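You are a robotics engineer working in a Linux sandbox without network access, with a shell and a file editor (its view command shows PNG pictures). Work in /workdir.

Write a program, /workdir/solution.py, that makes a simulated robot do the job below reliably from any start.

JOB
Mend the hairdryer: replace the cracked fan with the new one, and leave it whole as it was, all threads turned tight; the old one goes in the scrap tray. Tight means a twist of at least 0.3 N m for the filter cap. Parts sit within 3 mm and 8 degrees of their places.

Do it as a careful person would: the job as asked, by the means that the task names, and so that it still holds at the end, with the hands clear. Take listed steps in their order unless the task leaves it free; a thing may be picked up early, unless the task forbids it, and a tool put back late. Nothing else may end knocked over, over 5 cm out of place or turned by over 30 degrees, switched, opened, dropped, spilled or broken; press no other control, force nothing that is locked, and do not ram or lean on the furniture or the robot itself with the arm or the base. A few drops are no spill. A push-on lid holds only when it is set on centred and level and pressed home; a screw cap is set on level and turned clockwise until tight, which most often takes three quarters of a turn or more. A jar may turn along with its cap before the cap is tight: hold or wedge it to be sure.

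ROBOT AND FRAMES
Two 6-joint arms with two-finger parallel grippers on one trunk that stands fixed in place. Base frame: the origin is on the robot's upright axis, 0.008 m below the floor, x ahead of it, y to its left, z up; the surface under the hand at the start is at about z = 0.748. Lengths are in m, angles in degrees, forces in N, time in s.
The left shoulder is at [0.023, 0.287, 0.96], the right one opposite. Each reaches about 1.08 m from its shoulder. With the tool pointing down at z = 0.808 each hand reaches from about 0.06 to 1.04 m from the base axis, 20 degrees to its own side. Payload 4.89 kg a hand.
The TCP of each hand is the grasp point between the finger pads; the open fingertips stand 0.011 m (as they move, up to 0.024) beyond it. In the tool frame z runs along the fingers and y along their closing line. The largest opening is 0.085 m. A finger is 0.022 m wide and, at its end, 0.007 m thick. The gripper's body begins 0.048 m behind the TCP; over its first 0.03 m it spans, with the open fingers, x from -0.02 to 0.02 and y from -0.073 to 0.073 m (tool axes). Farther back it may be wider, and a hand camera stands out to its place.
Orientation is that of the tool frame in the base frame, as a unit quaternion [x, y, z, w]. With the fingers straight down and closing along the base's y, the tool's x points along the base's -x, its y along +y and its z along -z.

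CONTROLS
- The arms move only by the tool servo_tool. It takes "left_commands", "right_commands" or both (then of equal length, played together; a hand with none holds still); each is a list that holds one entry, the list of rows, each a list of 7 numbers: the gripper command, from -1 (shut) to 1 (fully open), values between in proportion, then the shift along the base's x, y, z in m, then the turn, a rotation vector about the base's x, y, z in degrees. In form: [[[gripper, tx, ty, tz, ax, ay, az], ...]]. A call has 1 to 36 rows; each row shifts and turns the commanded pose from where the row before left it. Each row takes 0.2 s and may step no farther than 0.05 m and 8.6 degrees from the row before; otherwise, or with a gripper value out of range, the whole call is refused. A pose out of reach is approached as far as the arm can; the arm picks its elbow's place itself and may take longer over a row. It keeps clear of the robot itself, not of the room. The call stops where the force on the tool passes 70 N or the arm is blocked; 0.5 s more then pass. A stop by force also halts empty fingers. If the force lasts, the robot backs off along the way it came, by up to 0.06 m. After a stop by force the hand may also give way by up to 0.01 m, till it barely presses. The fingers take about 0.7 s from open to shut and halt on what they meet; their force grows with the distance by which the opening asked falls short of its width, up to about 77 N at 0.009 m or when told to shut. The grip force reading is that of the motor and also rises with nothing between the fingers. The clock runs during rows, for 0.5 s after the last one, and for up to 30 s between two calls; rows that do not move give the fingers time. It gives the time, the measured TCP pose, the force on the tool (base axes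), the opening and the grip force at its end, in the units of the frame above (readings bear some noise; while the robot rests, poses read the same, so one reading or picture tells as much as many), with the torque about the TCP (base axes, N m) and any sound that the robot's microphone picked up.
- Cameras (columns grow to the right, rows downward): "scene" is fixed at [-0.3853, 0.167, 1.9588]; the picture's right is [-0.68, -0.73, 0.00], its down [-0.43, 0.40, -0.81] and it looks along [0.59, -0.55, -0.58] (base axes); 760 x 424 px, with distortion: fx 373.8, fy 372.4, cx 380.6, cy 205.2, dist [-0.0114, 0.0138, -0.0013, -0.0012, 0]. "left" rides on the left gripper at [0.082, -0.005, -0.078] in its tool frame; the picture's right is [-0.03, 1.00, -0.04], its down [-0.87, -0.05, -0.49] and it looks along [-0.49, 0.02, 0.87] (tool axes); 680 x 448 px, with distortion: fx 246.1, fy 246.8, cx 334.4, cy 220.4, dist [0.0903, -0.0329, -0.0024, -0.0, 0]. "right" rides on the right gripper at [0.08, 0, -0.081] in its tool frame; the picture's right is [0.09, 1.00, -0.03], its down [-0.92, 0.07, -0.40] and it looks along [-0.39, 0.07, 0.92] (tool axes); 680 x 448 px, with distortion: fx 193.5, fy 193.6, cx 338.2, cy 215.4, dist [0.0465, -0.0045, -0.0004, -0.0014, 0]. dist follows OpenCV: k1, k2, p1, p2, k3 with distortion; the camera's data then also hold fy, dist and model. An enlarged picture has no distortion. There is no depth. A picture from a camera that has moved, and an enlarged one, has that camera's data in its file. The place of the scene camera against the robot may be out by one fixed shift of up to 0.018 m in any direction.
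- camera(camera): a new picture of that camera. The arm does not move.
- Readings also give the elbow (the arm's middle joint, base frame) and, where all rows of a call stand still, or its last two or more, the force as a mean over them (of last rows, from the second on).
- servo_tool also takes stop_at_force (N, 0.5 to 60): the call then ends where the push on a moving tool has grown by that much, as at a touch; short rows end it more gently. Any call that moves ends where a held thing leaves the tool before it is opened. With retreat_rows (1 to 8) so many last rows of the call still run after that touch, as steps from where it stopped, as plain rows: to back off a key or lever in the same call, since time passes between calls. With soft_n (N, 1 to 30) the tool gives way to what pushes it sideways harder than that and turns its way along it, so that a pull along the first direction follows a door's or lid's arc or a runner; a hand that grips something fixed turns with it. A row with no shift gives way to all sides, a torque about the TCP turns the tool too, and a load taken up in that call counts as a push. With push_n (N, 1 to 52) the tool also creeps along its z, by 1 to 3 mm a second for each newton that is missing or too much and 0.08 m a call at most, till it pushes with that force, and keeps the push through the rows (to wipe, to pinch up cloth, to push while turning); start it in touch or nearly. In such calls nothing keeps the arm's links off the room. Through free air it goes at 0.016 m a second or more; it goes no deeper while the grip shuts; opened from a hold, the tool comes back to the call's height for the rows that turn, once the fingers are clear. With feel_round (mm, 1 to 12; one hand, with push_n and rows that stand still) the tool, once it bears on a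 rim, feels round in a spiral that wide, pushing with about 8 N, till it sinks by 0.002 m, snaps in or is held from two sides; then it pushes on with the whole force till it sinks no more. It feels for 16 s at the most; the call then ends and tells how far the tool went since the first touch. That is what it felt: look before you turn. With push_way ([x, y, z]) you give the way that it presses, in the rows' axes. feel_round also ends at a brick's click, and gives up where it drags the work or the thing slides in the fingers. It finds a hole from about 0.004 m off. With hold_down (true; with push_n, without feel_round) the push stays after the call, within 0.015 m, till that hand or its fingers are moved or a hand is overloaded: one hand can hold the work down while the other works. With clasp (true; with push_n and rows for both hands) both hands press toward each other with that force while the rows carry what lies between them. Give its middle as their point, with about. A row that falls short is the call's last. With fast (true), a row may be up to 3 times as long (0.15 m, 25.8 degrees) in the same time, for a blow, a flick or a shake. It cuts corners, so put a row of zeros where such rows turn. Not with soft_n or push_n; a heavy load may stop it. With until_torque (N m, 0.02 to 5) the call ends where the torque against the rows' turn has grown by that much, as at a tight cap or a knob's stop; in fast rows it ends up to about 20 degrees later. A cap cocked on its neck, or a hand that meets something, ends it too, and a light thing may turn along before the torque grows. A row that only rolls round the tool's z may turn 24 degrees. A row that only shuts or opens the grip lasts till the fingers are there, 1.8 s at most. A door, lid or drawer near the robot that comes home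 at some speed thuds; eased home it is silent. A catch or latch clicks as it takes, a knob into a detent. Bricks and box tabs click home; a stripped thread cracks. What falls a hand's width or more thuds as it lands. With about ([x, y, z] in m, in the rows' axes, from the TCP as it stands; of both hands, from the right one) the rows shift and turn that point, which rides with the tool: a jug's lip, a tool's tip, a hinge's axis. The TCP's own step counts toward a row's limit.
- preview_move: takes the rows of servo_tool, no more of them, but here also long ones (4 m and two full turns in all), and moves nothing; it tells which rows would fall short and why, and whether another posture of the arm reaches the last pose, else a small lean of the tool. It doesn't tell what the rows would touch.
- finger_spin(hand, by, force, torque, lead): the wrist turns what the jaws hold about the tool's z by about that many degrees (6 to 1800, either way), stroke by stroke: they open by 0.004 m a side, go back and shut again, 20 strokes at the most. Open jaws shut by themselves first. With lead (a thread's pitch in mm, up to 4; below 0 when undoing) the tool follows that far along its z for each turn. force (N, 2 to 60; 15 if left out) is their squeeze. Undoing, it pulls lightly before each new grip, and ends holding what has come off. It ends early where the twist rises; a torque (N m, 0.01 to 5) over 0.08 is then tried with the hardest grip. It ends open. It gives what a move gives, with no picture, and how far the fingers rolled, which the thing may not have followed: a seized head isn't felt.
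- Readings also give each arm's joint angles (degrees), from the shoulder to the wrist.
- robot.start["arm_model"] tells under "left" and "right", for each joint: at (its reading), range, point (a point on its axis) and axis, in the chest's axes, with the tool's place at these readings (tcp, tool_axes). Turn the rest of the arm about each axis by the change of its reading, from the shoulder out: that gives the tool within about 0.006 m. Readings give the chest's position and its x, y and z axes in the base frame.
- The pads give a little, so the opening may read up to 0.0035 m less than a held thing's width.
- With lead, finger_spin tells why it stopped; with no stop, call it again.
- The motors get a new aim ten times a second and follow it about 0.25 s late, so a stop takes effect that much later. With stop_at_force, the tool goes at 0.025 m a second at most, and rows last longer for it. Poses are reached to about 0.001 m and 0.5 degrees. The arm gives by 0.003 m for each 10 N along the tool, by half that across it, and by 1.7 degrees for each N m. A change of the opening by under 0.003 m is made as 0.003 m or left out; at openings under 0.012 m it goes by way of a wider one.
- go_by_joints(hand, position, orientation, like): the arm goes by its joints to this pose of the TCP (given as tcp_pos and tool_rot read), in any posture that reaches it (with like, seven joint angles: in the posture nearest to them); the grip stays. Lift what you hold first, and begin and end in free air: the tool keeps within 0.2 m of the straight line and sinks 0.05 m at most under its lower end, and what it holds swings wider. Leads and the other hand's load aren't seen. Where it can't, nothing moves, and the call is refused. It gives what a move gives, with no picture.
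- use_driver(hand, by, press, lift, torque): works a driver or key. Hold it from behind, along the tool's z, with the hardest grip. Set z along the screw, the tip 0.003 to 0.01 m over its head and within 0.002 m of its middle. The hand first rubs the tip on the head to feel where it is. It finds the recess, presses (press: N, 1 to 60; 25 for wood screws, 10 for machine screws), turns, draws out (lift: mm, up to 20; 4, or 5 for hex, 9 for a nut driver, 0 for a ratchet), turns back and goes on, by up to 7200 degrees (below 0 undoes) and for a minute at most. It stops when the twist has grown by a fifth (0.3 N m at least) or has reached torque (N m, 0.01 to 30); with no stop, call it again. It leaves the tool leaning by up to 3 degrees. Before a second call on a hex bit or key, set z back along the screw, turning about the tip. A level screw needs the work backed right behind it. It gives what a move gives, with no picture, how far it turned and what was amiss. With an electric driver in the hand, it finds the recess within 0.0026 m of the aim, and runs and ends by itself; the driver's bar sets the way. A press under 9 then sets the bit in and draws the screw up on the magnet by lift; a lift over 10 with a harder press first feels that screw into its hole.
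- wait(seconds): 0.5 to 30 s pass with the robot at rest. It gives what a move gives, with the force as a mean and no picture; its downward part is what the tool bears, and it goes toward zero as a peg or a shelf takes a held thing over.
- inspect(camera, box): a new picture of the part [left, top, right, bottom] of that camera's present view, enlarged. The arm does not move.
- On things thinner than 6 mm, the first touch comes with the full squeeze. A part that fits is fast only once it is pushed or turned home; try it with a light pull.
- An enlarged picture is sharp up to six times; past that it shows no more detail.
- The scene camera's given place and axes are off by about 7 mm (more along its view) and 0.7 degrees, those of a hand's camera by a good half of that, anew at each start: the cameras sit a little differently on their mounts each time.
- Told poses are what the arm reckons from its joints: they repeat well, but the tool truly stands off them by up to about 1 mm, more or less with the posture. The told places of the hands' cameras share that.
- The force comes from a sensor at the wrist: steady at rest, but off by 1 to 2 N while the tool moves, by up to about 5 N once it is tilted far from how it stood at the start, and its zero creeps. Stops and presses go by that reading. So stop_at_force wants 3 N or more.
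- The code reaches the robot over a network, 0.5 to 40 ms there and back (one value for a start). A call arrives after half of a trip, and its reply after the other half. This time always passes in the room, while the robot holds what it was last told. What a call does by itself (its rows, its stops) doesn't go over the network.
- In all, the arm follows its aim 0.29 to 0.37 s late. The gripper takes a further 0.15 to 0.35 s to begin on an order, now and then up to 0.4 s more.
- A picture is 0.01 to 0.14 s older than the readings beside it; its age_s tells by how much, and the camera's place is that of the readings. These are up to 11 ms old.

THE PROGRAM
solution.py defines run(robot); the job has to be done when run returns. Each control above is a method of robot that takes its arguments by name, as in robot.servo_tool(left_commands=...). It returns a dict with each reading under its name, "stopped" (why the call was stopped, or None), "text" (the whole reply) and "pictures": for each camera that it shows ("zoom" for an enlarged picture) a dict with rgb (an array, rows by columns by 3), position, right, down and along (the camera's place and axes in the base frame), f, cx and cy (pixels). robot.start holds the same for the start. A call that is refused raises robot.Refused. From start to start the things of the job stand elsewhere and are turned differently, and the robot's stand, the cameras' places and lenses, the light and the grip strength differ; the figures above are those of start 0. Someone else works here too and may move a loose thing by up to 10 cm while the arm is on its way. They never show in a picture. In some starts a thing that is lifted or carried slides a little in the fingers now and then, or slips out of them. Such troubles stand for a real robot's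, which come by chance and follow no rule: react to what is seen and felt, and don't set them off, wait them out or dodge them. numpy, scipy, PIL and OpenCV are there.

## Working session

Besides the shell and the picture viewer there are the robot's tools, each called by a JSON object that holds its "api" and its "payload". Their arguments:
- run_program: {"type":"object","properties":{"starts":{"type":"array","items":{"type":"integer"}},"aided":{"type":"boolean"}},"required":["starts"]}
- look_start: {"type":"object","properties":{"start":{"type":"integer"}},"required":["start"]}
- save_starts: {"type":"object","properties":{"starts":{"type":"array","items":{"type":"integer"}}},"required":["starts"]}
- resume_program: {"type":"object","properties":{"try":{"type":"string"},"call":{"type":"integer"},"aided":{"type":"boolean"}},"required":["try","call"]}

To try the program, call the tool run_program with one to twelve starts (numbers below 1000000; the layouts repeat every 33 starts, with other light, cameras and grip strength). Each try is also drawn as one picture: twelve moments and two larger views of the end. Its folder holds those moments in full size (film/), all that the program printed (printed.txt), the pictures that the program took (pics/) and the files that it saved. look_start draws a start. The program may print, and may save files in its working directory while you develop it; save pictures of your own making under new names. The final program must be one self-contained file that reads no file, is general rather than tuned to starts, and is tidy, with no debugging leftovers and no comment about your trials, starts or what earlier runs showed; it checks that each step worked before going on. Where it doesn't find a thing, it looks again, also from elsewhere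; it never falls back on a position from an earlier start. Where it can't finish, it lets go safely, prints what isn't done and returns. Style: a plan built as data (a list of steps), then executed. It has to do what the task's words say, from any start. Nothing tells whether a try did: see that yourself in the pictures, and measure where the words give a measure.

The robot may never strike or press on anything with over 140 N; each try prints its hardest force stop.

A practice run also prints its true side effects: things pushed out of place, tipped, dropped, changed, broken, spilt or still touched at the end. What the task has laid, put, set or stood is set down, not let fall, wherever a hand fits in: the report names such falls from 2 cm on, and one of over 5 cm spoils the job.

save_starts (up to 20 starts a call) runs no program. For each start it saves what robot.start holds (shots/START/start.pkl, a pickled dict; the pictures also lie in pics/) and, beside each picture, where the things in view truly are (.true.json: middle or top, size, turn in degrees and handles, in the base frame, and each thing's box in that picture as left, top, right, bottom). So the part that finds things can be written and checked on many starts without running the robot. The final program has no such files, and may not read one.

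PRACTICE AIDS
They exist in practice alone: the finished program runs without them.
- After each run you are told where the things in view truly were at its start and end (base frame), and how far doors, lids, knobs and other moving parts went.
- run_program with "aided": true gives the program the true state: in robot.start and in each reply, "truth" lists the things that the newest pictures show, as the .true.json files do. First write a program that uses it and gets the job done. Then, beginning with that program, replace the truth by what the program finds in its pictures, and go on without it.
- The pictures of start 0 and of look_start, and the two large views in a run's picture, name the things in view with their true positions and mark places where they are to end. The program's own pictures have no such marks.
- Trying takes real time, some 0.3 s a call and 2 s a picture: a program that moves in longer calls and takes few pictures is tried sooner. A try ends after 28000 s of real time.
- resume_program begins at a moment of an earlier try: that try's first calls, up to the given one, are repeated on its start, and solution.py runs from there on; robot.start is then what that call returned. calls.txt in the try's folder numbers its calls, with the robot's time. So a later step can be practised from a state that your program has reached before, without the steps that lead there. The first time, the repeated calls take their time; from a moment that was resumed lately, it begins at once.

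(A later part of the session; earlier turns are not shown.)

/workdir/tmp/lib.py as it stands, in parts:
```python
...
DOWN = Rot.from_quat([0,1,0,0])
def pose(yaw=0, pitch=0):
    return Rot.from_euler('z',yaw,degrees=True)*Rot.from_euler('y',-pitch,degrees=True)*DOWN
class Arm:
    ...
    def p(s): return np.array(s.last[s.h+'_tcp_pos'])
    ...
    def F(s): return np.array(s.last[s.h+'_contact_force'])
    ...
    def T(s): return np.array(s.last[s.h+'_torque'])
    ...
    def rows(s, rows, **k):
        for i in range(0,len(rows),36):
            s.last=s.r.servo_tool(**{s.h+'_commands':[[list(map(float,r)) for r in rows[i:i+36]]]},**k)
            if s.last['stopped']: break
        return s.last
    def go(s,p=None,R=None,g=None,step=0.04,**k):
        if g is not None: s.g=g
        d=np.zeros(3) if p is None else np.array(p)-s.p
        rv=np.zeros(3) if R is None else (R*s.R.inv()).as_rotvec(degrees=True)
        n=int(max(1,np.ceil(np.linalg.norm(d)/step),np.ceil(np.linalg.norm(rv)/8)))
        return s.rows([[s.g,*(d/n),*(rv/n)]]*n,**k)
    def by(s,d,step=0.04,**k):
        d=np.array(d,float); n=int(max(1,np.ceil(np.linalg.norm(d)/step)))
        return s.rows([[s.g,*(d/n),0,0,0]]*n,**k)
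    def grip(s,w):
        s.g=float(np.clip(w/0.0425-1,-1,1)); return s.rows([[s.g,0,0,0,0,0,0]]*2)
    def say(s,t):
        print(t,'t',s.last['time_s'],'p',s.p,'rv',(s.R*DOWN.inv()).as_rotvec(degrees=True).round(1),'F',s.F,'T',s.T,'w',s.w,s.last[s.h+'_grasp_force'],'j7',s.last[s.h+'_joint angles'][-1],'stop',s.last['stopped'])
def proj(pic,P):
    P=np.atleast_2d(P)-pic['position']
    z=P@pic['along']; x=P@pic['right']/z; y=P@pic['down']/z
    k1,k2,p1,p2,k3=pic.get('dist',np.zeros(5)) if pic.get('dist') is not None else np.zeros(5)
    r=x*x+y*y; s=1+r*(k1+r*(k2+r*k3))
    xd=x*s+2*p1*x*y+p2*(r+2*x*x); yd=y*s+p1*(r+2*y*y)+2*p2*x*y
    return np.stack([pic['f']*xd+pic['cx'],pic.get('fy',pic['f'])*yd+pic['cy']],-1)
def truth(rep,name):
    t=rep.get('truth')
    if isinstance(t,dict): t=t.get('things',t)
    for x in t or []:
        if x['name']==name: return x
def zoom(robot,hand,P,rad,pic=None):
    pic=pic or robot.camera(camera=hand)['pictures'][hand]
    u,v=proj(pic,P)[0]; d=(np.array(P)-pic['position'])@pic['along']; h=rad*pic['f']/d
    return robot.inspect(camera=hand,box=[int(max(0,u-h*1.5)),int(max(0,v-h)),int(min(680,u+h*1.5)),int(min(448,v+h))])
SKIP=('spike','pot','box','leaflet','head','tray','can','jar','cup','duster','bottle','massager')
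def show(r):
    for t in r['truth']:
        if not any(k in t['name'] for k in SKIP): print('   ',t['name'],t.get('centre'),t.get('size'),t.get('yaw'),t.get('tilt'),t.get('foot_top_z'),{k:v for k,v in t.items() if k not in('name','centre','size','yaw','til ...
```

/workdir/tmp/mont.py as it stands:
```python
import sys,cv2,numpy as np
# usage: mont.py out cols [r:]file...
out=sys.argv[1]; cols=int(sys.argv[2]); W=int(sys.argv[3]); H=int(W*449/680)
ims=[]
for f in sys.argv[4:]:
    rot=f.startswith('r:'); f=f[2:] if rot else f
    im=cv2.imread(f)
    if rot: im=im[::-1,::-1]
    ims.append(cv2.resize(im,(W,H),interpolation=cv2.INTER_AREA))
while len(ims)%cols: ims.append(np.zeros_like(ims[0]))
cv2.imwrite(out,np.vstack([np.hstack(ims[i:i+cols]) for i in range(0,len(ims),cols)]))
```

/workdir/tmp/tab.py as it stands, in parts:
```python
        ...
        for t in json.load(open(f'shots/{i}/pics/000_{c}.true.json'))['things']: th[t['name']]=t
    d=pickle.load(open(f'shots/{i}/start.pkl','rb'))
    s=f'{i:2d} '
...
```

View /workdir/tmp/a.png

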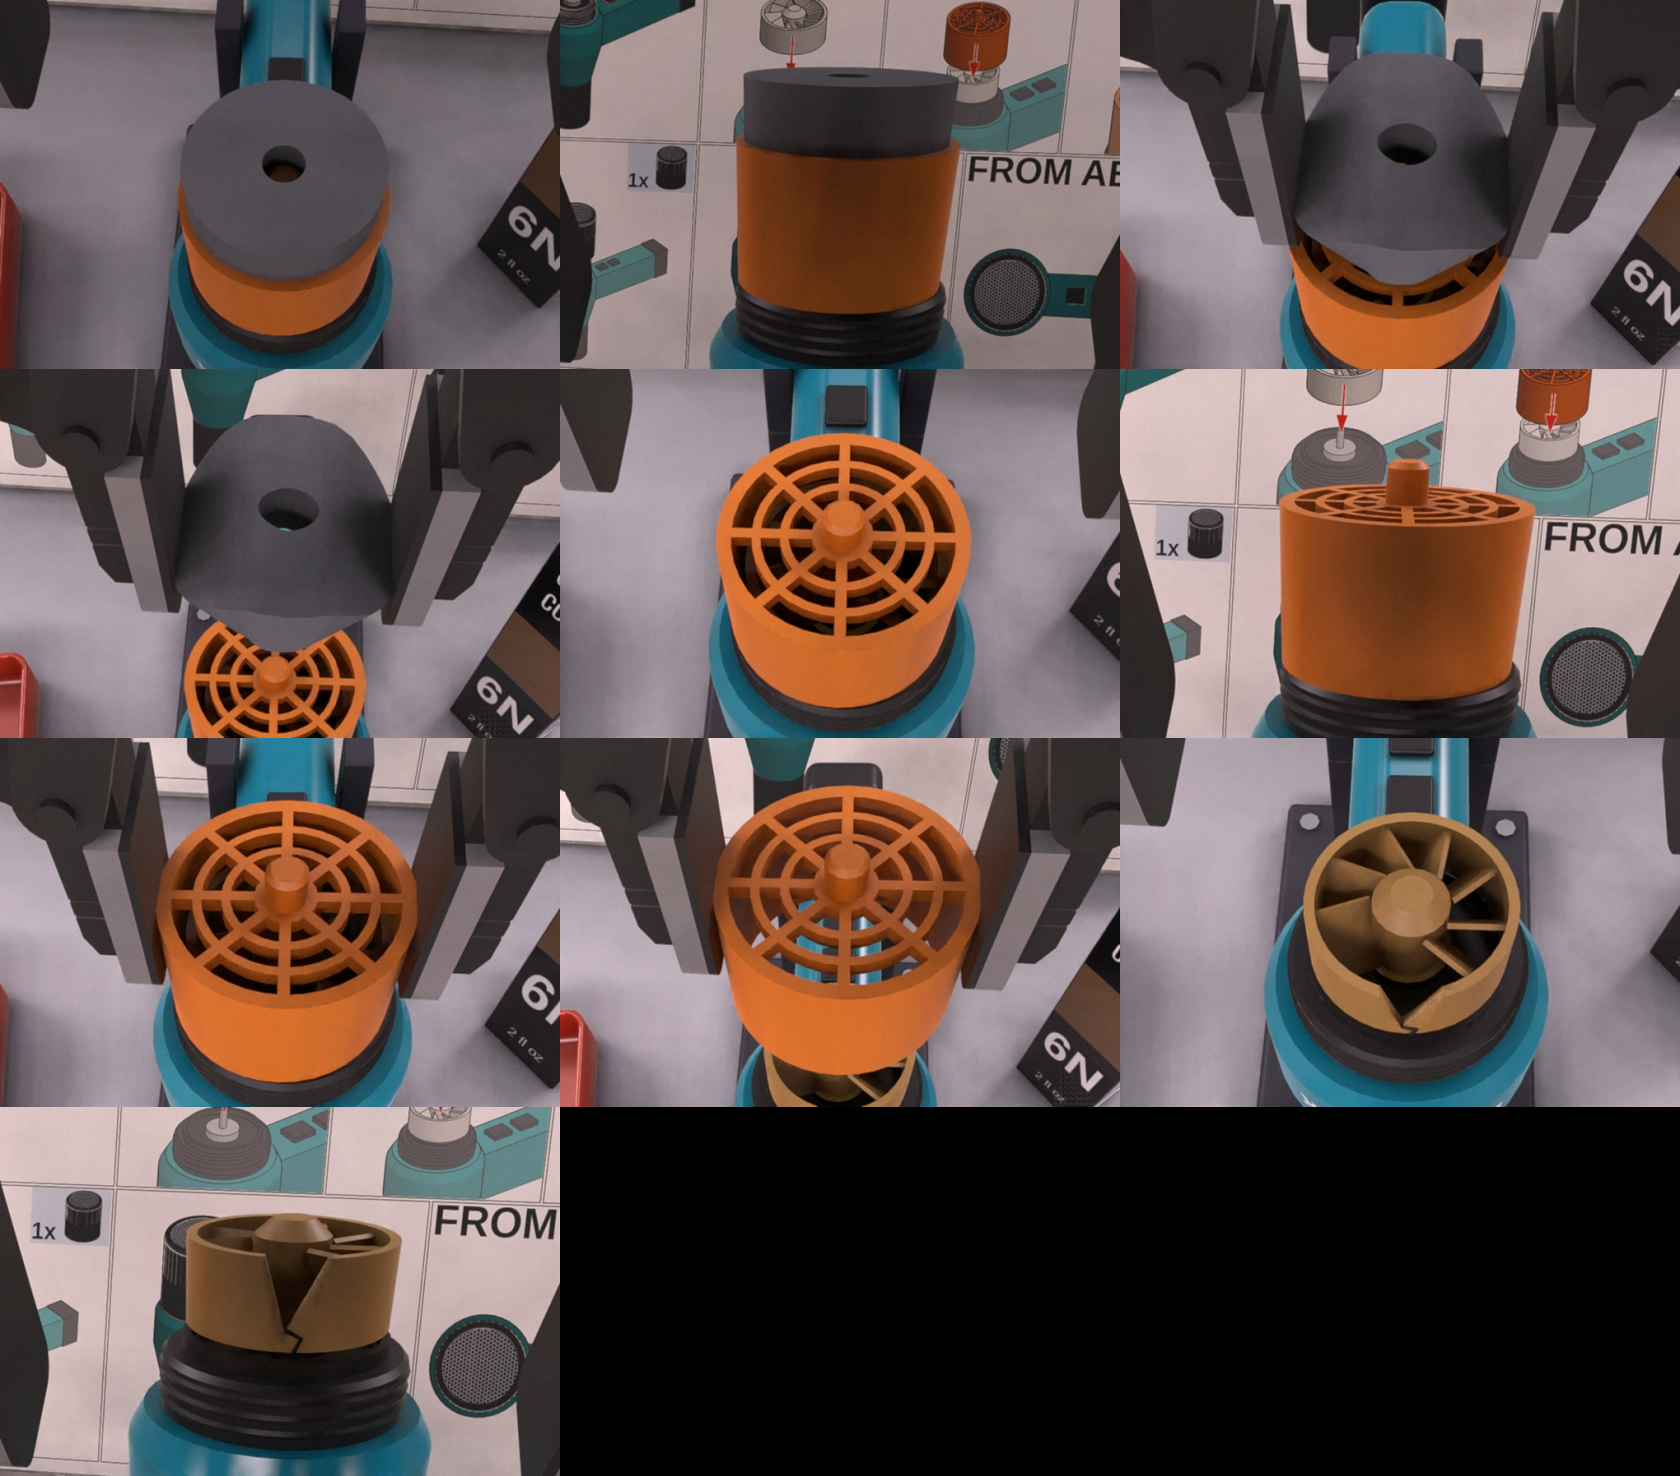

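```bash
cd /workdir; tail -1 runs/006_start0/calls.txt; python3 - <<'E'
s=open('tmp/lib.py').read()
s=s.replace("""print(t,'t',s.last['time_s'],'p',s.p,'rv',(s.R*DOWN.inv()).as_rotvec(degrees=True).round(1),'F',s.F,'T',s.T,'w',s.w,s.last[s.h+'_grasp_force'],'j7',s.last[s.h+'_joint angles'][-1],'stop',s.last['stopped'])""",
"""print(t,s.p,'F',s.F,'Tz',s.T[2],'w',s.w,s.last[s.h+'_grasp_force'],(s.last['stopped'] or '')[:60],{k:v for k,v in s.last.items() if not k.startswith(('left','right','chest','text','pictures','truth','time','stopped'))} or '')""")
s=s.replace("if not any(k in t['name'] for k in SKIP):","if any(k in t['name'] for k in only):").replace("def show(r):","def show(r,only=('fan','filter','hairdryer')):")
open('tmp/lib.py','w').write(s)
E
cat > tmp/e5.py <<'E'
def look(robot,A,z):
    A.go([0.777,-0.088,0.98],pose(0,0))
    A.go([0.777,-0.088,0.94],pose(0,0))
    show(zoom(robot,'right',[0.777,-0.088,z],0.035),('new fan','cracked','hairdryer'))
    A.go([0.70,-0.088,0.96],pose(0,30))
    A.go([0.72,-0.088,0.89],pose(0,30))
    zoom(robot,'right',[0.777,-0.088,z],0.035)
    A.go([0.70,-0.088,0.96],pose(0,30))
    A.go([0.777,-0.088,0.96],pose(0,0))
def put(robot,A,x,y,z):
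    A.go([x,y,0.97]); A.go([x,y,z+0.015])
    A.by([0,0,-0.03],step=0.002,stop_at_force=4); A.say('down')
    A.grip(0.05); A.go([x,y,0.98])
def run(robot):
    A=Arm(robot,'right')
    A.grip(0.055); A.say('open')
    A.go([0.777,-0.088,0.913],step=0.01); A.say('at')
    for w in [0.041,0.034]:
        A.grip(w); A.say(f'grip {w}')
    zoom(robot,'right',[0.777,-0.088,0.897],0.035)
    for i in range(10):
        A.by([0,0,0.0015],step=0.002); A.say('lift')
        if i%3==0: show(robot.camera(camera='right'),('cracked','hairdryer'))
    if A.F[2]<-2: return
    A.by([0,0,0.04])
    put(robot,A,0.789,0.074,0.78)
    A.grip(0.085)
    look(robot,A,0.89)
    A.go([0.651,-0.27,0.96]); A.grip(0.06); A.go([0.651,-0.27,0.80]); A.go([0.651,-0.27,0.774],step=0.01)
    for w in [0.041,0.034]:
        A.grip(w); A.say(f'grip {w}')
    A.go([0.651,-0.27,0.96]); A.go([0.777,-0.088,0.96]);A.go([0.777,-0.088,0.93])
    show(zoom(robot,'right',A.p-[0,0,0.02],0.035),('new fan',))
    for i in range(14):
        A.by([0,0,-0.0015],step=0.002); A.say('down')
        if A.F[2]>20: break
    show(zoom(robot,'right',A.p-[0,0,0.02],0.035),('new fan',))
    A.grip(0.06);A.grip(0.085); look(robot,A,0.89)
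E
cat tmp/lib.py tmp/e5.py > solution.py
```

```text
94 168.0 s servo_tool
```

{"api": "resume_program", "payload": {"try": "006_start0", "call": 94, "aided": true}}

```text
start 0: the program ran to its end; ended at 183 s after 20 calls; force stops 0; side effects: dryer fan old is still touched; picture: runs/007_start0/film.png
truly, at the start (base frame, m): new fan middle [0.651, -0.27, 0.757], turned 85.0 degrees; filter cap middle [0.777, -0.088, 0.899], turned -89.0 degrees; scrap tray inside top [0.789, 0.074, 0.752], turned -81.0 degrees; pen pot middle [0.707, -0.447, 0.797], turned -142.0 degrees; green hair spike middle [0.783, -0.325, 0.788], turned -146.0 degrees; hair color box middle [0.845, -0.203, 0.825], turned -139.0 degrees; blue hair spike middle [0.786, -0.405, 0.793], turned -98.0 degrees; cordless hairdryer middle [0.834, -0.087, 0.828], turned -89.0 degrees
truly, at the end (base frame, m): fan guard middle [0.66, -0.16, 0.765], turned -88.0 degrees; lint filter middle [0.661, -0.05, 0.754], turned -88.0 degrees; new fan middle [0.651, -0.27, 0.757], turned 85.0 degrees; filter cap middle [0.66, 0.043, 0.775], turned -85.0 degrees; cracked fan middle [0.777, -0.088, 0.91], turned -88.0 degrees; scrap tray inside top [0.789, 0.074, 0.752], turned -81.0 degrees; cordless hairdryer middle [0.834, -0.087, 0.841], turned -89.0 degrees; hair color box middle [0.845, -0.203, 0.825], turned -139.0 degrees; scrap tray middle [0.789, 0.074, 0.762], turned -81.0 degrees; green hair spike middle [0.783, -0.325, 0.788], turned -146.0 degrees; dryer leaflet middle [1.069, -0.103, 0.875], turned -91.0 degrees; orange hair spike middle [0.878, -0.359, 0.782], turned -94.0 degrees; blue hair spike middle [0.786, -0.405, 0.793], turned -98.0 degrees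; yellow hair spike middle [0.888, -0.409, 0.795], turned -103.0 degrees; pen pot middle [0.707, -0.447, 0.797], turned -142.0 degrees
open [ 0.7769 -0.0885  0.96  ] F [-0.4 -0.2 -0.4] Tz -0.01 w 0.0551 0.0  
at [ 0.7771 -0.0881  0.9129] F [0.5 0.3 0.3] Tz 0.0 w 0.0551 0.1  
grip 0.041 [ 0.777  -0.0881  0.9128] F [0.3 0.3 0.5] Tz 0.0 w 0.041 0.1  
grip 0.034 [ 0.777  -0.0881  0.9129] F [0.5 0.  0.5] Tz 0.0 w 0.0385 25.2  
lift [ 0.7771 -0.0882  0.913 ] F [ 1.1  0.5 -4.1] Tz -0.01 w 0.0385 25.2  
    cracked fan [0.776, -0.088, 0.896] [0.038, 0.038, 0.019] -88.0 0 [0.887, 0.906] {}
    cordless hairdryer [0.834, -0.087, 0.828] [0.062, 0.177, 0.138] -88.0 0 [0.759, 0.897] {}
lift [ 0.7774 -0.0884  0.9141] F [ 1.   0.2 -5.3] Tz -0.01 w 0.0385 25.2  
lift [ 0.7774 -0.0884  0.9153] F [ 0.8  0.3 -6.3] Tz -0.03 w 0.0385 24.5  
lift [ 0.7773 -0.0883  0.9172] F [ 0.9 -0.5 -6. ] Tz -0.03 w 0.0385 25.2  
    cracked fan [0.777, -0.088, 0.901] [0.038, 0.038, 0.019] -88.0 1 [0.891, 0.91] {}
    cordless hairdryer [0.833, -0.087, 0.832] [0.062, 0.177, 0.138] -88.0 1 [0.762, 0.902] {}
lift [ 0.7776 -0.0881  0.9181] F [ 0.4  0.1 -6. ] Tz -0.05 w 0.0385 25.2  
lift [ 0.7777 -0.0881  0.9205] F [ 0.5  0.3 -6.5] Tz -0.04 w 0.0385 25.7  
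lift [ 0.7775 -0.0885  0.9214] F [ 1.6  0.9 -6.4] Tz -0.01 w 0.0385 25.1  
    cracked fan [0.777, -0.088, 0.905] [0.038, 0.038, 0.019] -88.0 1 [0.895, 0.915] {}
    cordless hairdryer [0.834, -0.087, 0.836] [0.062, 0.177, 0.138] -88.0 1 [0.766, 0.906] {}
lift [ 0.7776 -0.0878  0.9231] F [ 1.3  0.7 -6.3] Tz -0.02 w 0.0385 25.1  
lift [ 0.7776 -0.0881  0.924 ] F [ 1.6  1.5 -6.9] Tz -0.01 w 0.0385 24.8  
lift [ 0.7778 -0.0877  0.9262] F [ 1.   1.4 -7.1] Tz -0.02 w 0.0385 25.4  
    cracked fan [0.777, -0.088, 0.91] [0.038, 0.038, 0.019] -88.0 1 [0.9, 0.919] {}
    cordless hairdryer [0.834, -0.087, 0.841] [0.062, 0.177, 0.138] -89.0 1 [0.77, 0.911] {}
```

```bash
cd /workdir; cat > tmp/tab3.py <<'E'
import json,pickle,numpy as np
sz={}
for i in range(33):
    th={}
    for c in ['scene','left','right']:
        for t in json.load(open(f'shots/{i}/pics/000_{c}.true.json'))['things']: th[t['name']]=t
    c=np.array(th['filter cap']['centre']); f=np.array(th['new fan']['centre'])
    s=f'{i:2d} fan{((f-c)[:2]*1000).round().astype(int)} '
    for n,t in th.items():
        if n in('filter cap','new fan','scrap tray inside','cordless hairdryer','scrap tray'): continue
        sz[n]=t['size']
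        d=(np.array(t['centre'])-c)[:2]; e=np.linalg.norm((np.array(t['centre'])-f)[:2])
        if np.linalg.norm(d)<0.2 or e<0.15 or d[1]>-0.1: s+=f"{n.split()[-1]}{(d*1000).round().astype(int)} df{e*1000:.0f}; "
    print(s)
print(sz)
E
python3 tmp/tab3.py
cat > tmp/e6.py <<'E'
def run(robot):
    A=Arm(robot,'right'); L=Arm(robot,'left')
    A.go([0.777,-0.088,1.03]); A.go([0.90,-0.088,1.0],pose(0,-10))
    zoom(robot,'right',[0.84,-0.088,0.86],0.10)
    A.go([0.777,-0.088,1.05],pose(0,0)); A.go([0.65,-0.3,1.1])
    L.go([0.80,0.2,1.1],pose(-90,30)); L.go([0.835,0.0,0.87],pose(-90,45)); L.say('L'); print(L.last['left_joint angles'])
    zoom(robot,'left',[0.835,-0.088,0.83],0.085)
    L.go([0.835,0.1,1.0])
E
cat tmp/lib.py tmp/e6.py > solution.py
```

```text
 0 fan[-126 -182] spike[   6 -237] df143; box[  68 -115] df205; 
 1 fan[-100  -73] 
 2 fan[ -67 -161] box[-107 -278] df124; spike[ -50 -229] df70; bottle[  59 -188] df129; 
 3 fan[ -86 -134] spike[ -55 -239] df109; box[  63 -145] df149; spike[  13 -221] df132; 
 4 fan[ -27 -114] spike[ -81 -250] df146; 
 5 fan[-50 -84] spike[   6 -211] df139; massager[  83 -140] df144; 
 6 fan[ -85 -162] 
 7 fan[-44 -74] can[  23 -172] df119; 
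 8 fan[-71 103] 
 9 fan[-55 113] bottle[-120 -137] df258; massager[ 84 133] df140; 
10 fan[ 132 -117] spike[  38 -224] df142; 
11 fan[ -89 -134] spike[-114 -273] df141; spike[ -68 -241] df109; 
12 fan[-119  -49] 
13 fan[  72 -134] spike[ -27 -204] df121; 
14 fan[ -57 -130] bottle[ -78 -249] df121; duster[  75 -114] df133; 
15 fan[ 57 -92] can[-139  -69] df197; bottle[-122   67] df239; 
16 fan[-133  -16] bottle[ -84 -166] df158; box[  99 -141] df264; 
17 fan[ 13 -88] box[-132  -55] df149; 
18 fan[ -56 -173] can[-131  -21] df169; spike[ -49 -289] df116; spike[  22 -248] df108; 
19 fan[ -92 -109] spike[ -77 -205] df97; massager[  25 -132] df119; 
20 fan[  23 -166] spike[ -64 -268] df134; spike[  66 -239] df85; 
21 fan[ -44 -218] spike[ -55 -296] df79; 
22 fan[-104 -217] spike[ -68 -280] df73; spike[ -89 -338] df122; 
23 fan[-98  -1] 
24 fan[  98 -138] can[-120  196] df399; spike[ -19 -226] df146; 
25 fan[ 144 -119] bottle[ -51 -146] df197; 
26 fan[ 93 -81] cup[ -56 -185] df182; 
27 fan[-100  -21] bottle[  25 -139] df172; 
28 fan[ 137 -125] 
29 fan[-27  88] jar[ -88 -116] df213; 
30 fan[49 72] 
31 fan[  -6 -103] 
32 fan[   1 -115] 
{'pen pot': [0.08, 0.08, 0.098], 'green hair spike': [0.023, 0.023, 0.077], 'hair color box': [0.04, 0.032, 0.155], 'blue hair spike': [0.023, 0.023, 0.086], 'display head': [0.188, 0.141, 0.204], 'yellow hair spike': [0.023, 0.023, 0.092], 'orange hair spike': [0.026, 0.026, 0.075], 'silver shampoo bottle': [0.056, 0.056, 0.19], 'scalp massager': [0.072, 0.072, 0.158], 'hair spray can': [0.052, 0.051, 0.21], 'disinfectant jar': [0.108, 0.108, 0.253], 'neck duster': [0.068, 0.065, 0.141], 'dry shampoo can': [0.048, 0.047, 0.19], 'brush cup': [0.076, 0.074, 0.1]}
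```

{"api": "resume_program", "payload": {"try": "006_start0", "call": 94, "aided": true}}

```text
start 0: the program ran to its end; ended at 181 s after 11 calls; force stops 0; side effects: none; picture: runs/008_start0/film.png
truly, at the start (base frame, m): new fan middle [0.651, -0.27, 0.757], turned 85.0 degrees; filter cap middle [0.777, -0.088, 0.899], turned -89.0 degrees; scrap tray inside top [0.789, 0.074, 0.752], turned -81.0 degrees; pen pot middle [0.707, -0.447, 0.797], turned -142.0 degrees; green hair spike middle [0.783, -0.325, 0.788], turned -146.0 degrees; hair color box middle [0.845, -0.203, 0.825], turned -139.0 degrees; blue hair spike middle [0.786, -0.405, 0.793], turned -98.0 degrees; cordless hairdryer middle [0.834, -0.087, 0.828], turned -89.0 degrees
truly, at the end (base frame, m): fan guard middle [0.66, -0.16, 0.765], turned -88.0 degrees; lint filter middle [0.661, -0.05, 0.754], turned -88.0 degrees; new fan middle [0.651, -0.27, 0.757], turned 85.0 degrees; filter cap middle [0.66, 0.043, 0.775], turned -85.0 degrees; cracked fan middle [0.776, -0.089, 0.896], turned -88.0 degrees; scrap tray inside top [0.789, 0.074, 0.752], turned -81.0 degrees; scrap tray middle [0.789, 0.074, 0.762], turned -81.0 degrees; cordless hairdryer middle [0.834, -0.087, 0.828], turned -88.0 degrees; dryer leaflet middle [1.069, -0.103, 0.875], turned -91.0 degrees; hair color box middle [0.845, -0.203, 0.825], turned -139.0 degrees; pen pot middle [0.707, -0.447, 0.797], turned -142.0 degrees; green hair spike middle [0.783, -0.325, 0.788], turned -146.0 degrees; blue hair spike middle [0.786, -0.405, 0.793], turned -98.0 degrees; orange hair spike middle [0.878, -0.359, 0.782], turned -94.0 degrees; yellow hair spike middle [0.888, -0.409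, 0.795], turned -103.0 degrees; display head middle [0.806, -0.592, 0.854], turned -74.0 degrees
L [ 8.344e-01 -4.000e-04  8.713e-01] F [0.6 0.3 0. ] Tz -0.12 w 0.0853 0.0  
[8.3, 55.8, 0.0, 60.0, 123.8, 45.5, -78.6]
```

```bash
cd /workdir; python3 tmp/mont.py tmp/a.png 2 680 $(for f in runs/008_start0/pics/*zoom.png; do echo r:$f; done | tail -2); ls runs/008_start0/pics | tail -8
```

```text
115_right.json
115_right.png
116_zoom.json
116_zoom.png
122_left.json
122_left.png
123_zoom.json
123_zoom.png
```

View /workdir/tmp/a.png

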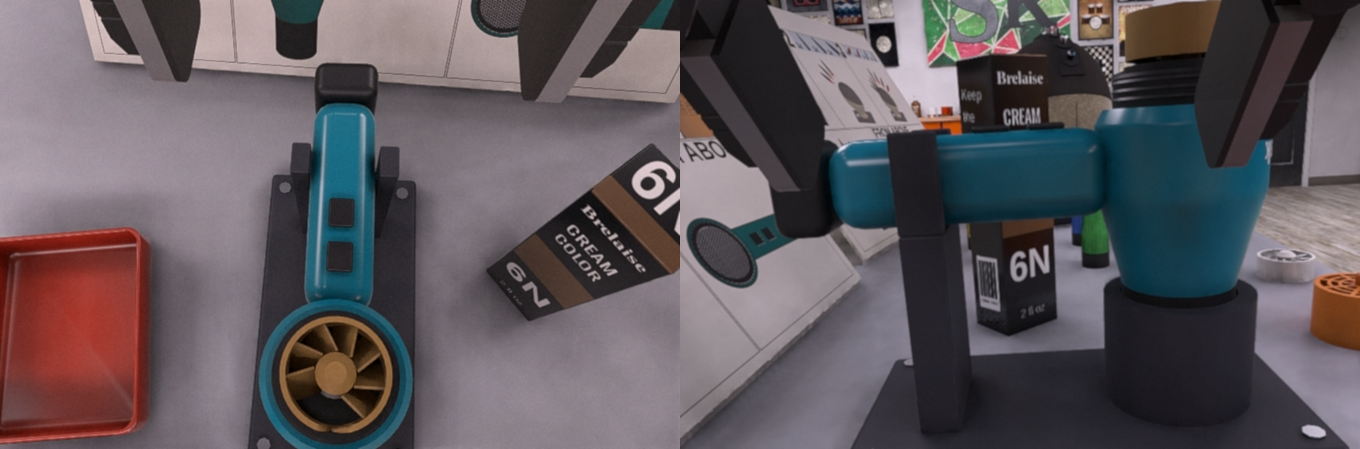

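```bash
cd /workdir; cat > tmp/meas.py <<'E'
import json,numpy as np
def ray(j,u,v):
    u=679-u; v=448-v
    return np.array(j['position']),np.array(j['along'])+np.array(j['right'])*(u-j['cx'])/j['f']+np.array(j['down'])*(v-j['cy'])/j['f']
j=json.load(open('runs/008_start0/pics/116_zoom.json'))
def hz(u,v,z):
    o,d=ray(j,u,v); return o+d*(z-o[2])/d[2]
c=hz(335,372,0.906); print(c)
for n,u,v,z in [('sw1 near',340,270,.864),('sw1 far',340,242,.864),('sw2 near',341,227,.864),('sw2 far',341,198,.864),('swL',328,212,.864),('swR',354,212,.864),('teal end',345,104,.86),('black end',346,64,.862),('hL',308,200,.855),('hR',375,200,.855),('forkL in',309,160,.864),('forkL out',291,160,.864),('fork near',300,175,.864),('fork far',301,143,.864),('forkR in',380,160,.864),('plate far L',274,175,.759),('plate far R',415,181,.759)]:
    print(n,((hz(u,v,z)-c)*1000).round(1))
j=json.load(open('runs/008_start0/pics/123_zoom.json'))
def hy(u,v,y=-0.088):
    o,d=ray(j,u-680,v); return o+d*(y-o[1])/d[1]
for n,u,v in [('fan rim top',1127,8),('fan bot',1127,58),('neck top',1120,68),('neck bot',1118,107),('shoulder',1098,120),('handle top',950,135),('handle bot',960,219),('cyl bot',1104,205),('teal bot',1122,285),('socket top',1104,285),('socket bot',1106,385)]:
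    print(n,hy(u,v).round(4))
E
python3 tmp/meas.py
cat > tmp/e7.py <<'E'
import pickle
def run(robot):
    A=Arm(robot,'right'); L=Arm(robot,'left')
    c=np.array(truth(robot.start,'filter cap')['centre']); out=[]
    def snap(X):
        r=robot.camera(camera=X.h); pic=dict(r['pictures'][X.h]); out.append(dict(pic=pic,hand=X.h,p=X.p,q=X.last[X.h+'_tool_rot'],truth=r['truth'],j=X.last[X.h+'_joint angles']))
    L.go([0.55,0.45,1.17])
    A.go([A.p[0],A.p[1],1.17])
    A.go([0.93,c[1]-0.12,1.12],pose(0,0)); snap(A); A.say('a')
    A.go([0.93,c[1]+0.05,1.12],pose(0,0)); snap(A); A.say('a')
    A.go([0.55,-0.4,1.17])
    L.go([0.93,c[1]+0.15,1.12],pose(0,0)); snap(L); L.say('l')
    pickle.dump(out,open('views.pkl','wb'))
E
cat tmp/lib.py tmp/e7.py > solution.py
```

```text
[ 0.77534719 -0.08958921  0.906     ]
sw1 near [ 42.5   0.5 -42. ]
sw1 far [ 54.6   1.3 -42. ]
sw2 near [ 61.3   1.3 -42. ]
sw2 far [ 74.5   2.1 -42. ]
swL [ 67.7   7.4 -42. ]
swR [ 68.5  -3.9 -42. ]
teal end [122.9   3.3 -46. ]
black end [143.3   4.1 -44. ]
hL [ 75.5  17.1 -51. ]
hR [ 77.7 -13.3 -51. ]
forkL in [ 91.6  17.7 -42. ]
forkL out [ 91.   25.8 -42. ]
fork near [ 84.1  21.1 -42. ]
fork far [ 99.7  22.  -42. ]
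forkR in [ 93.7 -14.1 -42. ]
plate far L [ 122.4   46.7 -147. ]
plate far R [ 124.5  -43.6 -147. ]
fan rim top [ 0.7944 -0.088   0.9007]
fan bot [ 0.7945 -0.088   0.8848]
neck top [ 0.7969 -0.088   0.8817]
neck bot [ 0.7976 -0.088   0.8688]
shoulder [ 0.8047 -0.088   0.8647]
handle top [ 0.8575 -0.088   0.8621]
handle bot [ 0.8564 -0.088   0.8316]
cyl bot [ 0.803  -0.088   0.8343]
teal bot [ 0.7965 -0.088   0.803 ]
socket top [ 0.8034 -0.088   0.8034]
socket bot [ 0.8031 -0.088   0.761 ]
```

```bash
cd /workdir; cat > tmp/ortho0.py <<'E'
import sys,json,pickle,numpy as np,cv2
sys.path.insert(0,'tmp')
from lib import proj
ims=[]
for i in range(33):
    th={}
    for c in ['scene','left','right']:
        for t in json.load(open(f'shots/{i}/pics/000_{c}.true.json'))['things']: th[t['name']]=t
    d=pickle.load(open(f'shots/{i}/start.pkl','rb'))
    c=np.array(th['filter cap']['centre']); z=th['new fan']['foot_top_z'][0]
    X,Y=np.meshgrid(np.linspace(.25,-.25,170)+c[0],np.linspace(.42,-.42,286)+c[1],indexing='ij')
    P=np.stack([X,Y,X*0+z],-1).reshape(-1,3)
    p=d['pictures']['left']; uv=proj(p,P).reshape(*X.shape,2).astype(np.float32)
    im=cv2.remap(p['rgb'],uv[...,0],uv[...,1],cv2.INTER_LINEAR).copy()
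    cv2.putText(im,str(i),(3,160),0,0.6,(255,255,0),2)
    ims.append(im)
while len(ims)%6: ims.append(ims[0]*0)
cv2.imwrite('tmp/a.png',np.vstack([np.hstack(ims[i:i+6]) for i in range(0,len(ims),6)])[:,:,::-1])
E
python3 tmp/ortho0.py
```

```text
(no output)
```

View /workdir/tmp/a.png

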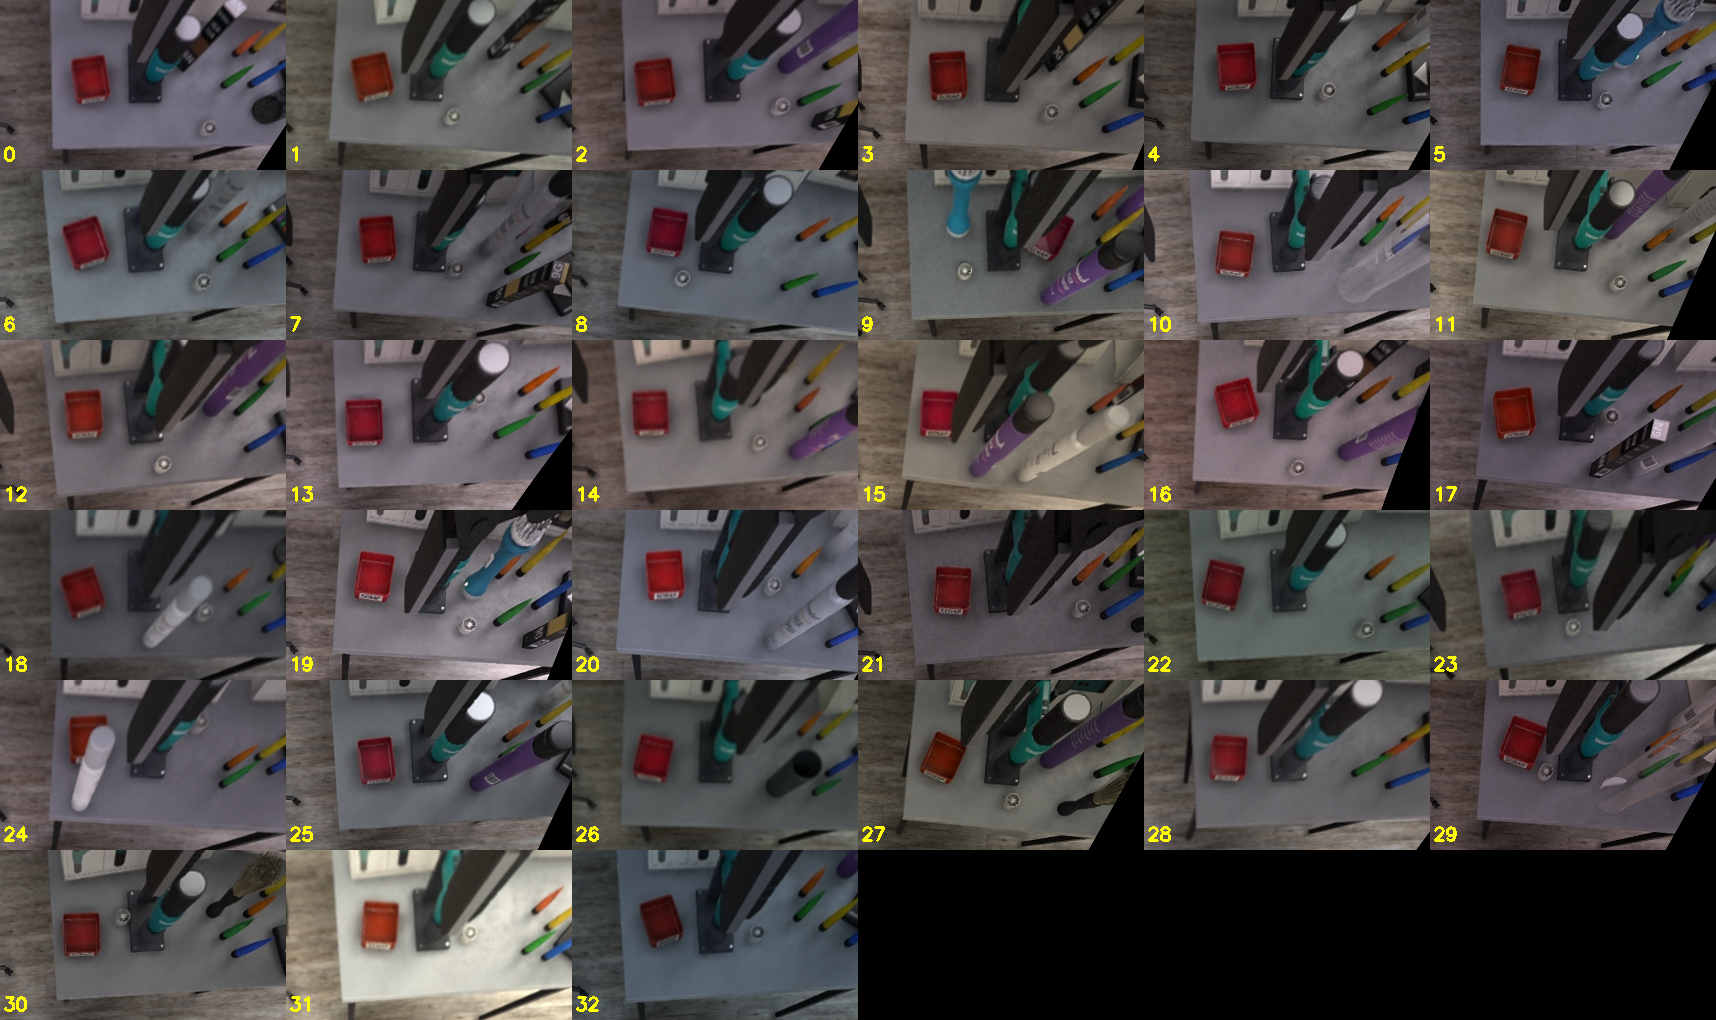

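```bash
cd /workdir
python3 - <<'E'
import pickle,numpy as np
for i in [0,1,5,9,25]:
    d=pickle.load(open(f'shots/{i}/start.pkl','rb')); print(d['chest position'],d['arm_model']['left']['point'][0],d['arm_model']['right']['point'][0],d['left_tool_rot'],d['right_tool_rot'],d['right_joint angles'])
E
cat > tmp/e5.py <<'E'
def look(robot,A,z):
    A.go([0.777,-0.088,0.98],pose(0,0))
    A.go([0.777,-0.088,0.94],pose(0,0))
    show(zoom(robot,'right',[0.777,-0.088,z],0.035),('new fan','hairdryer'))
    A.go([0.70,-0.088,0.96],pose(0,30))
    A.go([0.72,-0.088,0.89],pose(0,30))
    zoom(robot,'right',[0.777,-0.088,z],0.035)
    A.go([0.70,-0.088,0.96],pose(0,30))
    A.go([0.777,-0.088,0.96],pose(0,0))
def put(robot,A,x,y,z):
    A.go([x,y,0.97]); A.go([x,y,z+0.015])
    A.by([0,0,-0.03],step=0.002,stop_at_force=4); A.say('down')
    A.grip(0.05); A.go([x,y,0.98])
def run(robot):
    A=Arm(robot,'right'); L=Arm(robot,'left')
    A.grip(0.055)
    A.go([0.777,-0.088,0.912],step=0.01)
    R=pose(-70,30); tip=np.array([0.777+0.095,-0.088+0.003,0.862]); p=tip-R.apply([0.011,0,0.024])
    L.grip(0); L.go(p+[0,0.2,0.15],R); L.go(p+[0,0.1,0.05]); L.go(p+[0,0,0.015]); L.say('L'); print(p)
    L.by([0,0,-0.025],step=0.002,stop_at_force=4); L.say('touch')
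    L.rows([[-1,0,0,0,0,0,0]]*8,push_n=20,push_way=[0,0,-1],hold_down=True); L.say('hold')
    A.grip(0.030); A.say('grip')
    for i in range(9):
        A.by([0,0,0.002],step=0.002); A.say('lift'); print('   L',A.last['left_contact_force'],A.last['left_tcp_pos'])
        if i%3==2: show(robot.camera(camera='right'),('cracked','hairdryer'))
    robot.inspect(camera='scene',box=[150,190,300,300])
    if A.F[2]<-2: return
    A.by([0,0,0.04])
    L.last=A.last; L.by([0,0,0.02]); L.by([0,0.1,0.05]); L.go([0.55,0.4,1.15],pose(0,0))
    put(robot,A,0.789,0.074,0.78)
    A.grip(0.085)
    look(robot,A,0.89)
    A.go([0.651,-0.27,0.96]); A.grip(0.06); A.go([0.651,-0.27,0.80]); A.go([0.651,-0.27,0.774],step=0.01)
    A.grip(0.030); A.say('grip')
    A.go([0.651,-0.27,0.96]); A.go([0.777,-0.088,0.96]);A.go([0.777,-0.088,0.928])
    show(zoom(robot,'right',A.p-[0,0,0.02],0.035),('new fan',))
    for i in range(14):
        A.by([0,0,-0.002],step=0.002); A.say('down')
        if A.F[2]>30: break
    show(zoom(robot,'right',A.p-[0,0,0.02],0.035),('new fan',))
    A.grip(0.06);A.grip(0.085); look(robot,A,0.89)
E
cat tmp/lib.py tmp/e5.py > solution.py
```

```text
[0.0, 0.0001, 0.9599] [0.06, 0.42, 0.0] [0.06, -0.42, 0.0] [0.002, 1.0, 0.0, -0.001] [0.0, 1.0, 0.0, 0.0] [-1.7, 6.6, 0.0, 81.9, 88.6, 90.0, -1.8]
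[-0.0001, -0.0001, 0.9601] [0.06, 0.42, 0.0] [0.06, -0.42, 0.0] [0.0, 1.0, 0.0, 0.001] [0.0, 1.0, 0.0, 0.0] [-7.3, 7.0, 0.0, 88.3, 95.2, 90.0, -7.3]
[-0.0001, -0.0, 0.96] [0.06, 0.42, 0.0] [0.06, -0.42, 0.0] [0.0, 1.0, 0.0, 0.0] [0.0, 1.0, 0.0, 0.0] [-0.4, 1.4, 0.0, 91.7, 93.0, 90.0, -0.4]
[0.0002, 0.0001, 0.96] [0.06, 0.42, 0.0] [0.06, -0.42, 0.0] [0.0, 1.0, -0.001, 0.0] [0.0, 1.0, 0.0, 0.0] [8.2, -1.6, 0.0, 91.5, 89.9, 90.0, 8.2]
[-0.0001, -0.0, 0.9601] [0.06, 0.42, 0.0] [0.06, -0.42, 0.0] [0.0, 1.0, 0.0, 0.001] [0.0, 1.0, 0.0, 0.0] [13.6, 4.0, 0.0, 83.9, 87.9, 90.0, 13.6]
```

{"api": "resume_program", "payload": {"try": "006_start0", "call": 94, "aided": true}}

```text
start 0: the program ran to its end; ended at 257 s after 80 calls; force stops 0; side effects: none; picture: runs/009_start0/film.png
truly, at the start (base frame, m): new fan middle [0.651, -0.27, 0.757], turned 85.0 degrees; filter cap middle [0.777, -0.088, 0.899], turned -89.0 degrees; scrap tray inside top [0.789, 0.074, 0.752], turned -81.0 degrees; pen pot middle [0.707, -0.447, 0.797], turned -142.0 degrees; green hair spike middle [0.783, -0.325, 0.788], turned -146.0 degrees; hair color box middle [0.845, -0.203, 0.825], turned -139.0 degrees; blue hair spike middle [0.786, -0.405, 0.793], turned -98.0 degrees; cordless hairdryer middle [0.834, -0.087, 0.828], turned -89.0 degrees
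truly, at the end (base frame, m): fan guard middle [0.66, -0.16, 0.765], turned -88.0 degrees; lint filter middle [0.661, -0.05, 0.754], turned -88.0 degrees; new fan middle [0.777, -0.088, 0.897], turned 85.0 degrees; filter cap middle [0.66, 0.043, 0.775], turned -85.0 degrees; cracked fan middle [0.789, 0.074, 0.761], turned -88.0 degrees; scrap tray inside top [0.79, 0.074, 0.752], turned -81.0 degrees; cordless hairdryer middle [0.834, -0.087, 0.828], turned -89.0 degrees; hair color box middle [0.845, -0.203, 0.825], turned -139.0 degrees; scrap tray middle [0.79, 0.074, 0.762], turned -81.0 degrees; green hair spike middle [0.783, -0.325, 0.788], turned -146.0 degrees; dryer leaflet middle [1.069, -0.103, 0.875], turned -91.0 degrees; orange hair spike middle [0.878, -0.359, 0.782], turned -94.0 degrees; blue hair spike middle [0.786, -0.405, 0.793], turned -98.0 degrees; yellow hair spike middle [0.888, -0.409, 0.795], turned -103.0 degrees; pen pot middle [0.707, -0.447, 0.797], turned -142.0 degrees
3] [0.8713, -0.0822, 0.8912]
    cracked fan [0.777, -0.089, 0.907] [0.038, 0.038, 0.019] -88.0 1 [0.897, 0.916] {}
    cordless hairdryer [0.834, -0.087, 0.828] [0.062, 0.177, 0.138] -88.0 0 [0.758, 0.897] {}
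lift [ 0.777  -0.0882  0.9254] F [ 0.4  0.  -0.4] Tz 0.0 w 0.0385 59.8  
   L [-1.1, 0.4, 19.4] [0.8713, -0.0822, 0.8912]
lift [ 0.7768 -0.0887  0.9271] F [-0.5  0.5 -0.4] Tz 0.0 w 0.0385 59.9  
   L [-1.1, 0.6, 19.3] [0.8713, -0.0822, 0.8912]
lift [ 0.7768 -0.0882  0.9294] F [-0.1 -0.1 -0.5] Tz -0.02 w 0.0385 59.7  
   L [-1.5, 0.7, 19.7] [0.8713, -0.0822, 0.8912]
    cracked fan [0.777, -0.088, 0.913] [0.038, 0.038, 0.019] -88.0 1 [0.903, 0.922] {}
    cordless hairdryer [0.834, -0.087, 0.828] [0.062, 0.177, 0.138] -88.0 0 [0.758, 0.897] {}
down [0.7894 0.0744 0.7782] F [0.2 0.2 0.5] Tz 0.0 w 0.0385 59.8 stopped in row 12 (right hand): the force on the tool change 
    new fan [0.651, -0.27, 0.757] [0.038, 0.038, 0.019] 85.0 0 [0.748, 0.767] {}
    cordless hairdryer [0.834, -0.087, 0.828] [0.062, 0.177, 0.138] -89.0 0 [0.759, 0.897] {}
grip [ 0.6513 -0.2699  0.7735] F [ 0.2  0.2 -0.1] Tz -0.01 w 0.0385 53.7  
    new fan [0.777, -0.089, 0.912] [0.038, 0.038, 0.019] 85.0 0 [0.902, 0.921] {}
down [ 0.7775 -0.0885  0.926 ] F [-0.1 -0.4  0.3] Tz 0.0 w 0.0385 53.3  
down [ 0.7777 -0.0886  0.9239] F [0.6 0.1 0.7] Tz 0.0 w 0.0385 53.2  
down [ 0.7777 -0.0884  0.9221] F [ 0.6 -0.1  0.3] Tz 0.02 w 0.0385 53.4  
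down [ 0.7776 -0.0883  0.9216] F [-0.7 -0.6  3.2] Tz 0.01 w 0.0385 53.0  
down [ 0.7775 -0.0883  0.9216] F [-1.2 -0.8  5.8] Tz 0.01 w 0.0385 53.4  
down [ 0.7773 -0.0882  0.9215] F [-2.1 -0.9  9.4] Tz 0.0 w 0.0385 52.8  
down [ 0.7773 -0.0882  0.9215] F [-2.4 -1.4 13.5] Tz 0.0 w 0.0385 53.9  
down [ 0.7773 -0.0881  0.9215] F [-3.  -1.9 17.1] Tz 0.01 w 0.0385 53.3  
down [ 0.7772 -0.0881  0.9214] F [-3.6 -2.1 20.7] Tz 0.0 w 0.0385 53.3  
down [ 0.7772 -0.088   0.9214] F [-4.2 -1.7 24.3] Tz 0.01 w 0.0385 53.4  
down [ 0.7772 -0.088   0.9214] F [-5.  -2.4 28. ] Tz 0.0 w 0.0385 53.4  
down [ 0.7774 -0.0878  0.9121] F [-2.2 -0.4 15.8] Tz 0.0 w 0.0382 52.5  
down [ 0.7774 -0.0878  0.9121] F [-2.9 -0.5 20.1] Tz 0.0 w 0.0382 52.6  
down [ 0.7774 -0.0878  0.9121] F [-3.9 -1.  23.9] Tz 0.0 w 0.0382 52.9  
    new fan [0.777, -0.088, 0.897] [0.038, 0.038, 0.019] 85.0 0 [0.888, 0.907] {}
    new fan [0.777, -0.088, 0.897] [0.038, 0.038, 0.019] 85.0 0 [0.888, 0.907] {}
    cordless hairdryer [0.834, -0.087, 0.828] [0.062, 0.177, 0.138] -89.0 0 [0.759, 0.897] {}
```

```bash
cd /workdir; head -20 runs/009_start0/printed.txt | cut -c1-130; tail -1 runs/009_start0/calls.txt; Z=($(ls runs/009_start0/pics/*zoom.png | tail -7)); python3 tmp/mont.py tmp/a.png 3 520 ${Z[0]} r:${Z[1]} r:${Z[2]} r:${Z[3]} r:${Z[5]} r:${Z[6]}
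```

```text
L [ 0.8714 -0.082   0.9034] F [-0.3  0.8 -0.5] Tz -0.03 w 0.0 61.9  
[ 0.87115394 -0.08267546  0.88828461]
touch [ 0.8714 -0.0824  0.8913] F [ 1.5 -0.5  2.1] Tz -0.09 w 0.0 61.7 stopped in row 9 (left hand): the force on the tool changed
hold [ 0.8712 -0.0822  0.8912] F [-1.7  0.6 19.9] Tz -0.06 w 0.0 66.9  
grip [ 0.7761 -0.0884  0.9132] F [-1.7 -2.1  1. ] Tz -0.03 w 0.0385 59.8  
lift [ 0.7763 -0.0884  0.9134] F [-2.4 -0.9 -2.4] Tz -0.02 w 0.0385 60.0  
   L [-1.5, 0.8, 19.5] [0.8712, -0.0823, 0.8912]
lift [ 0.7766 -0.0882  0.9141] F [ 1.2 -2.2 -7.1] Tz -0.04 w 0.0385 59.8  
   L [-1.2, 0.7, 20.2] [0.8714, -0.0822, 0.8912]
lift [ 0.7766 -0.0881  0.9141] F [  2.6  -0.4 -10. ] Tz -0.03 w 0.0385 59.6  
   L [-1.5, 0.9, 20.3] [0.8715, -0.0822, 0.8912]
    cracked fan [0.777, -0.088, 0.897] [0.038, 0.038, 0.019] -88.0 1 [0.887, 0.907] {}
    cordless hairdryer [0.834, -0.087, 0.828] [0.062, 0.177, 0.138] -88.0 1 [0.758, 0.898] {}
lift [ 0.7765 -0.0881  0.9141] F [  3.6  -0.4 -14.2] Tz -0.03 w 0.0385 60.2  
   L [-1.9, 1.0, 20.2] [0.8715, -0.0822, 0.8912]
lift [ 0.7769 -0.0879  0.9219] F [-0.8  0.3  2.3] Tz -0.01 w 0.0385 60.3  {'heard': 'pop'}
   L [-1.1, 0.5, 19.5] [0.8713, -0.0822, 0.8912]
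lift [ 0.777  -0.0887  0.9233] F [-0.2  0.3 -0.2] Tz -0.01 w 0.0385 59.9  
   L [-1.2, 0.5, 19.3] [0.8713, -0.0822, 0.8912]
    cracked fan [0.777, -0.089, 0.907] [0.038, 0.038, 0.019] -88.0 1 [0.897, 0.916] {}
174 256.6 s servo_tool
```

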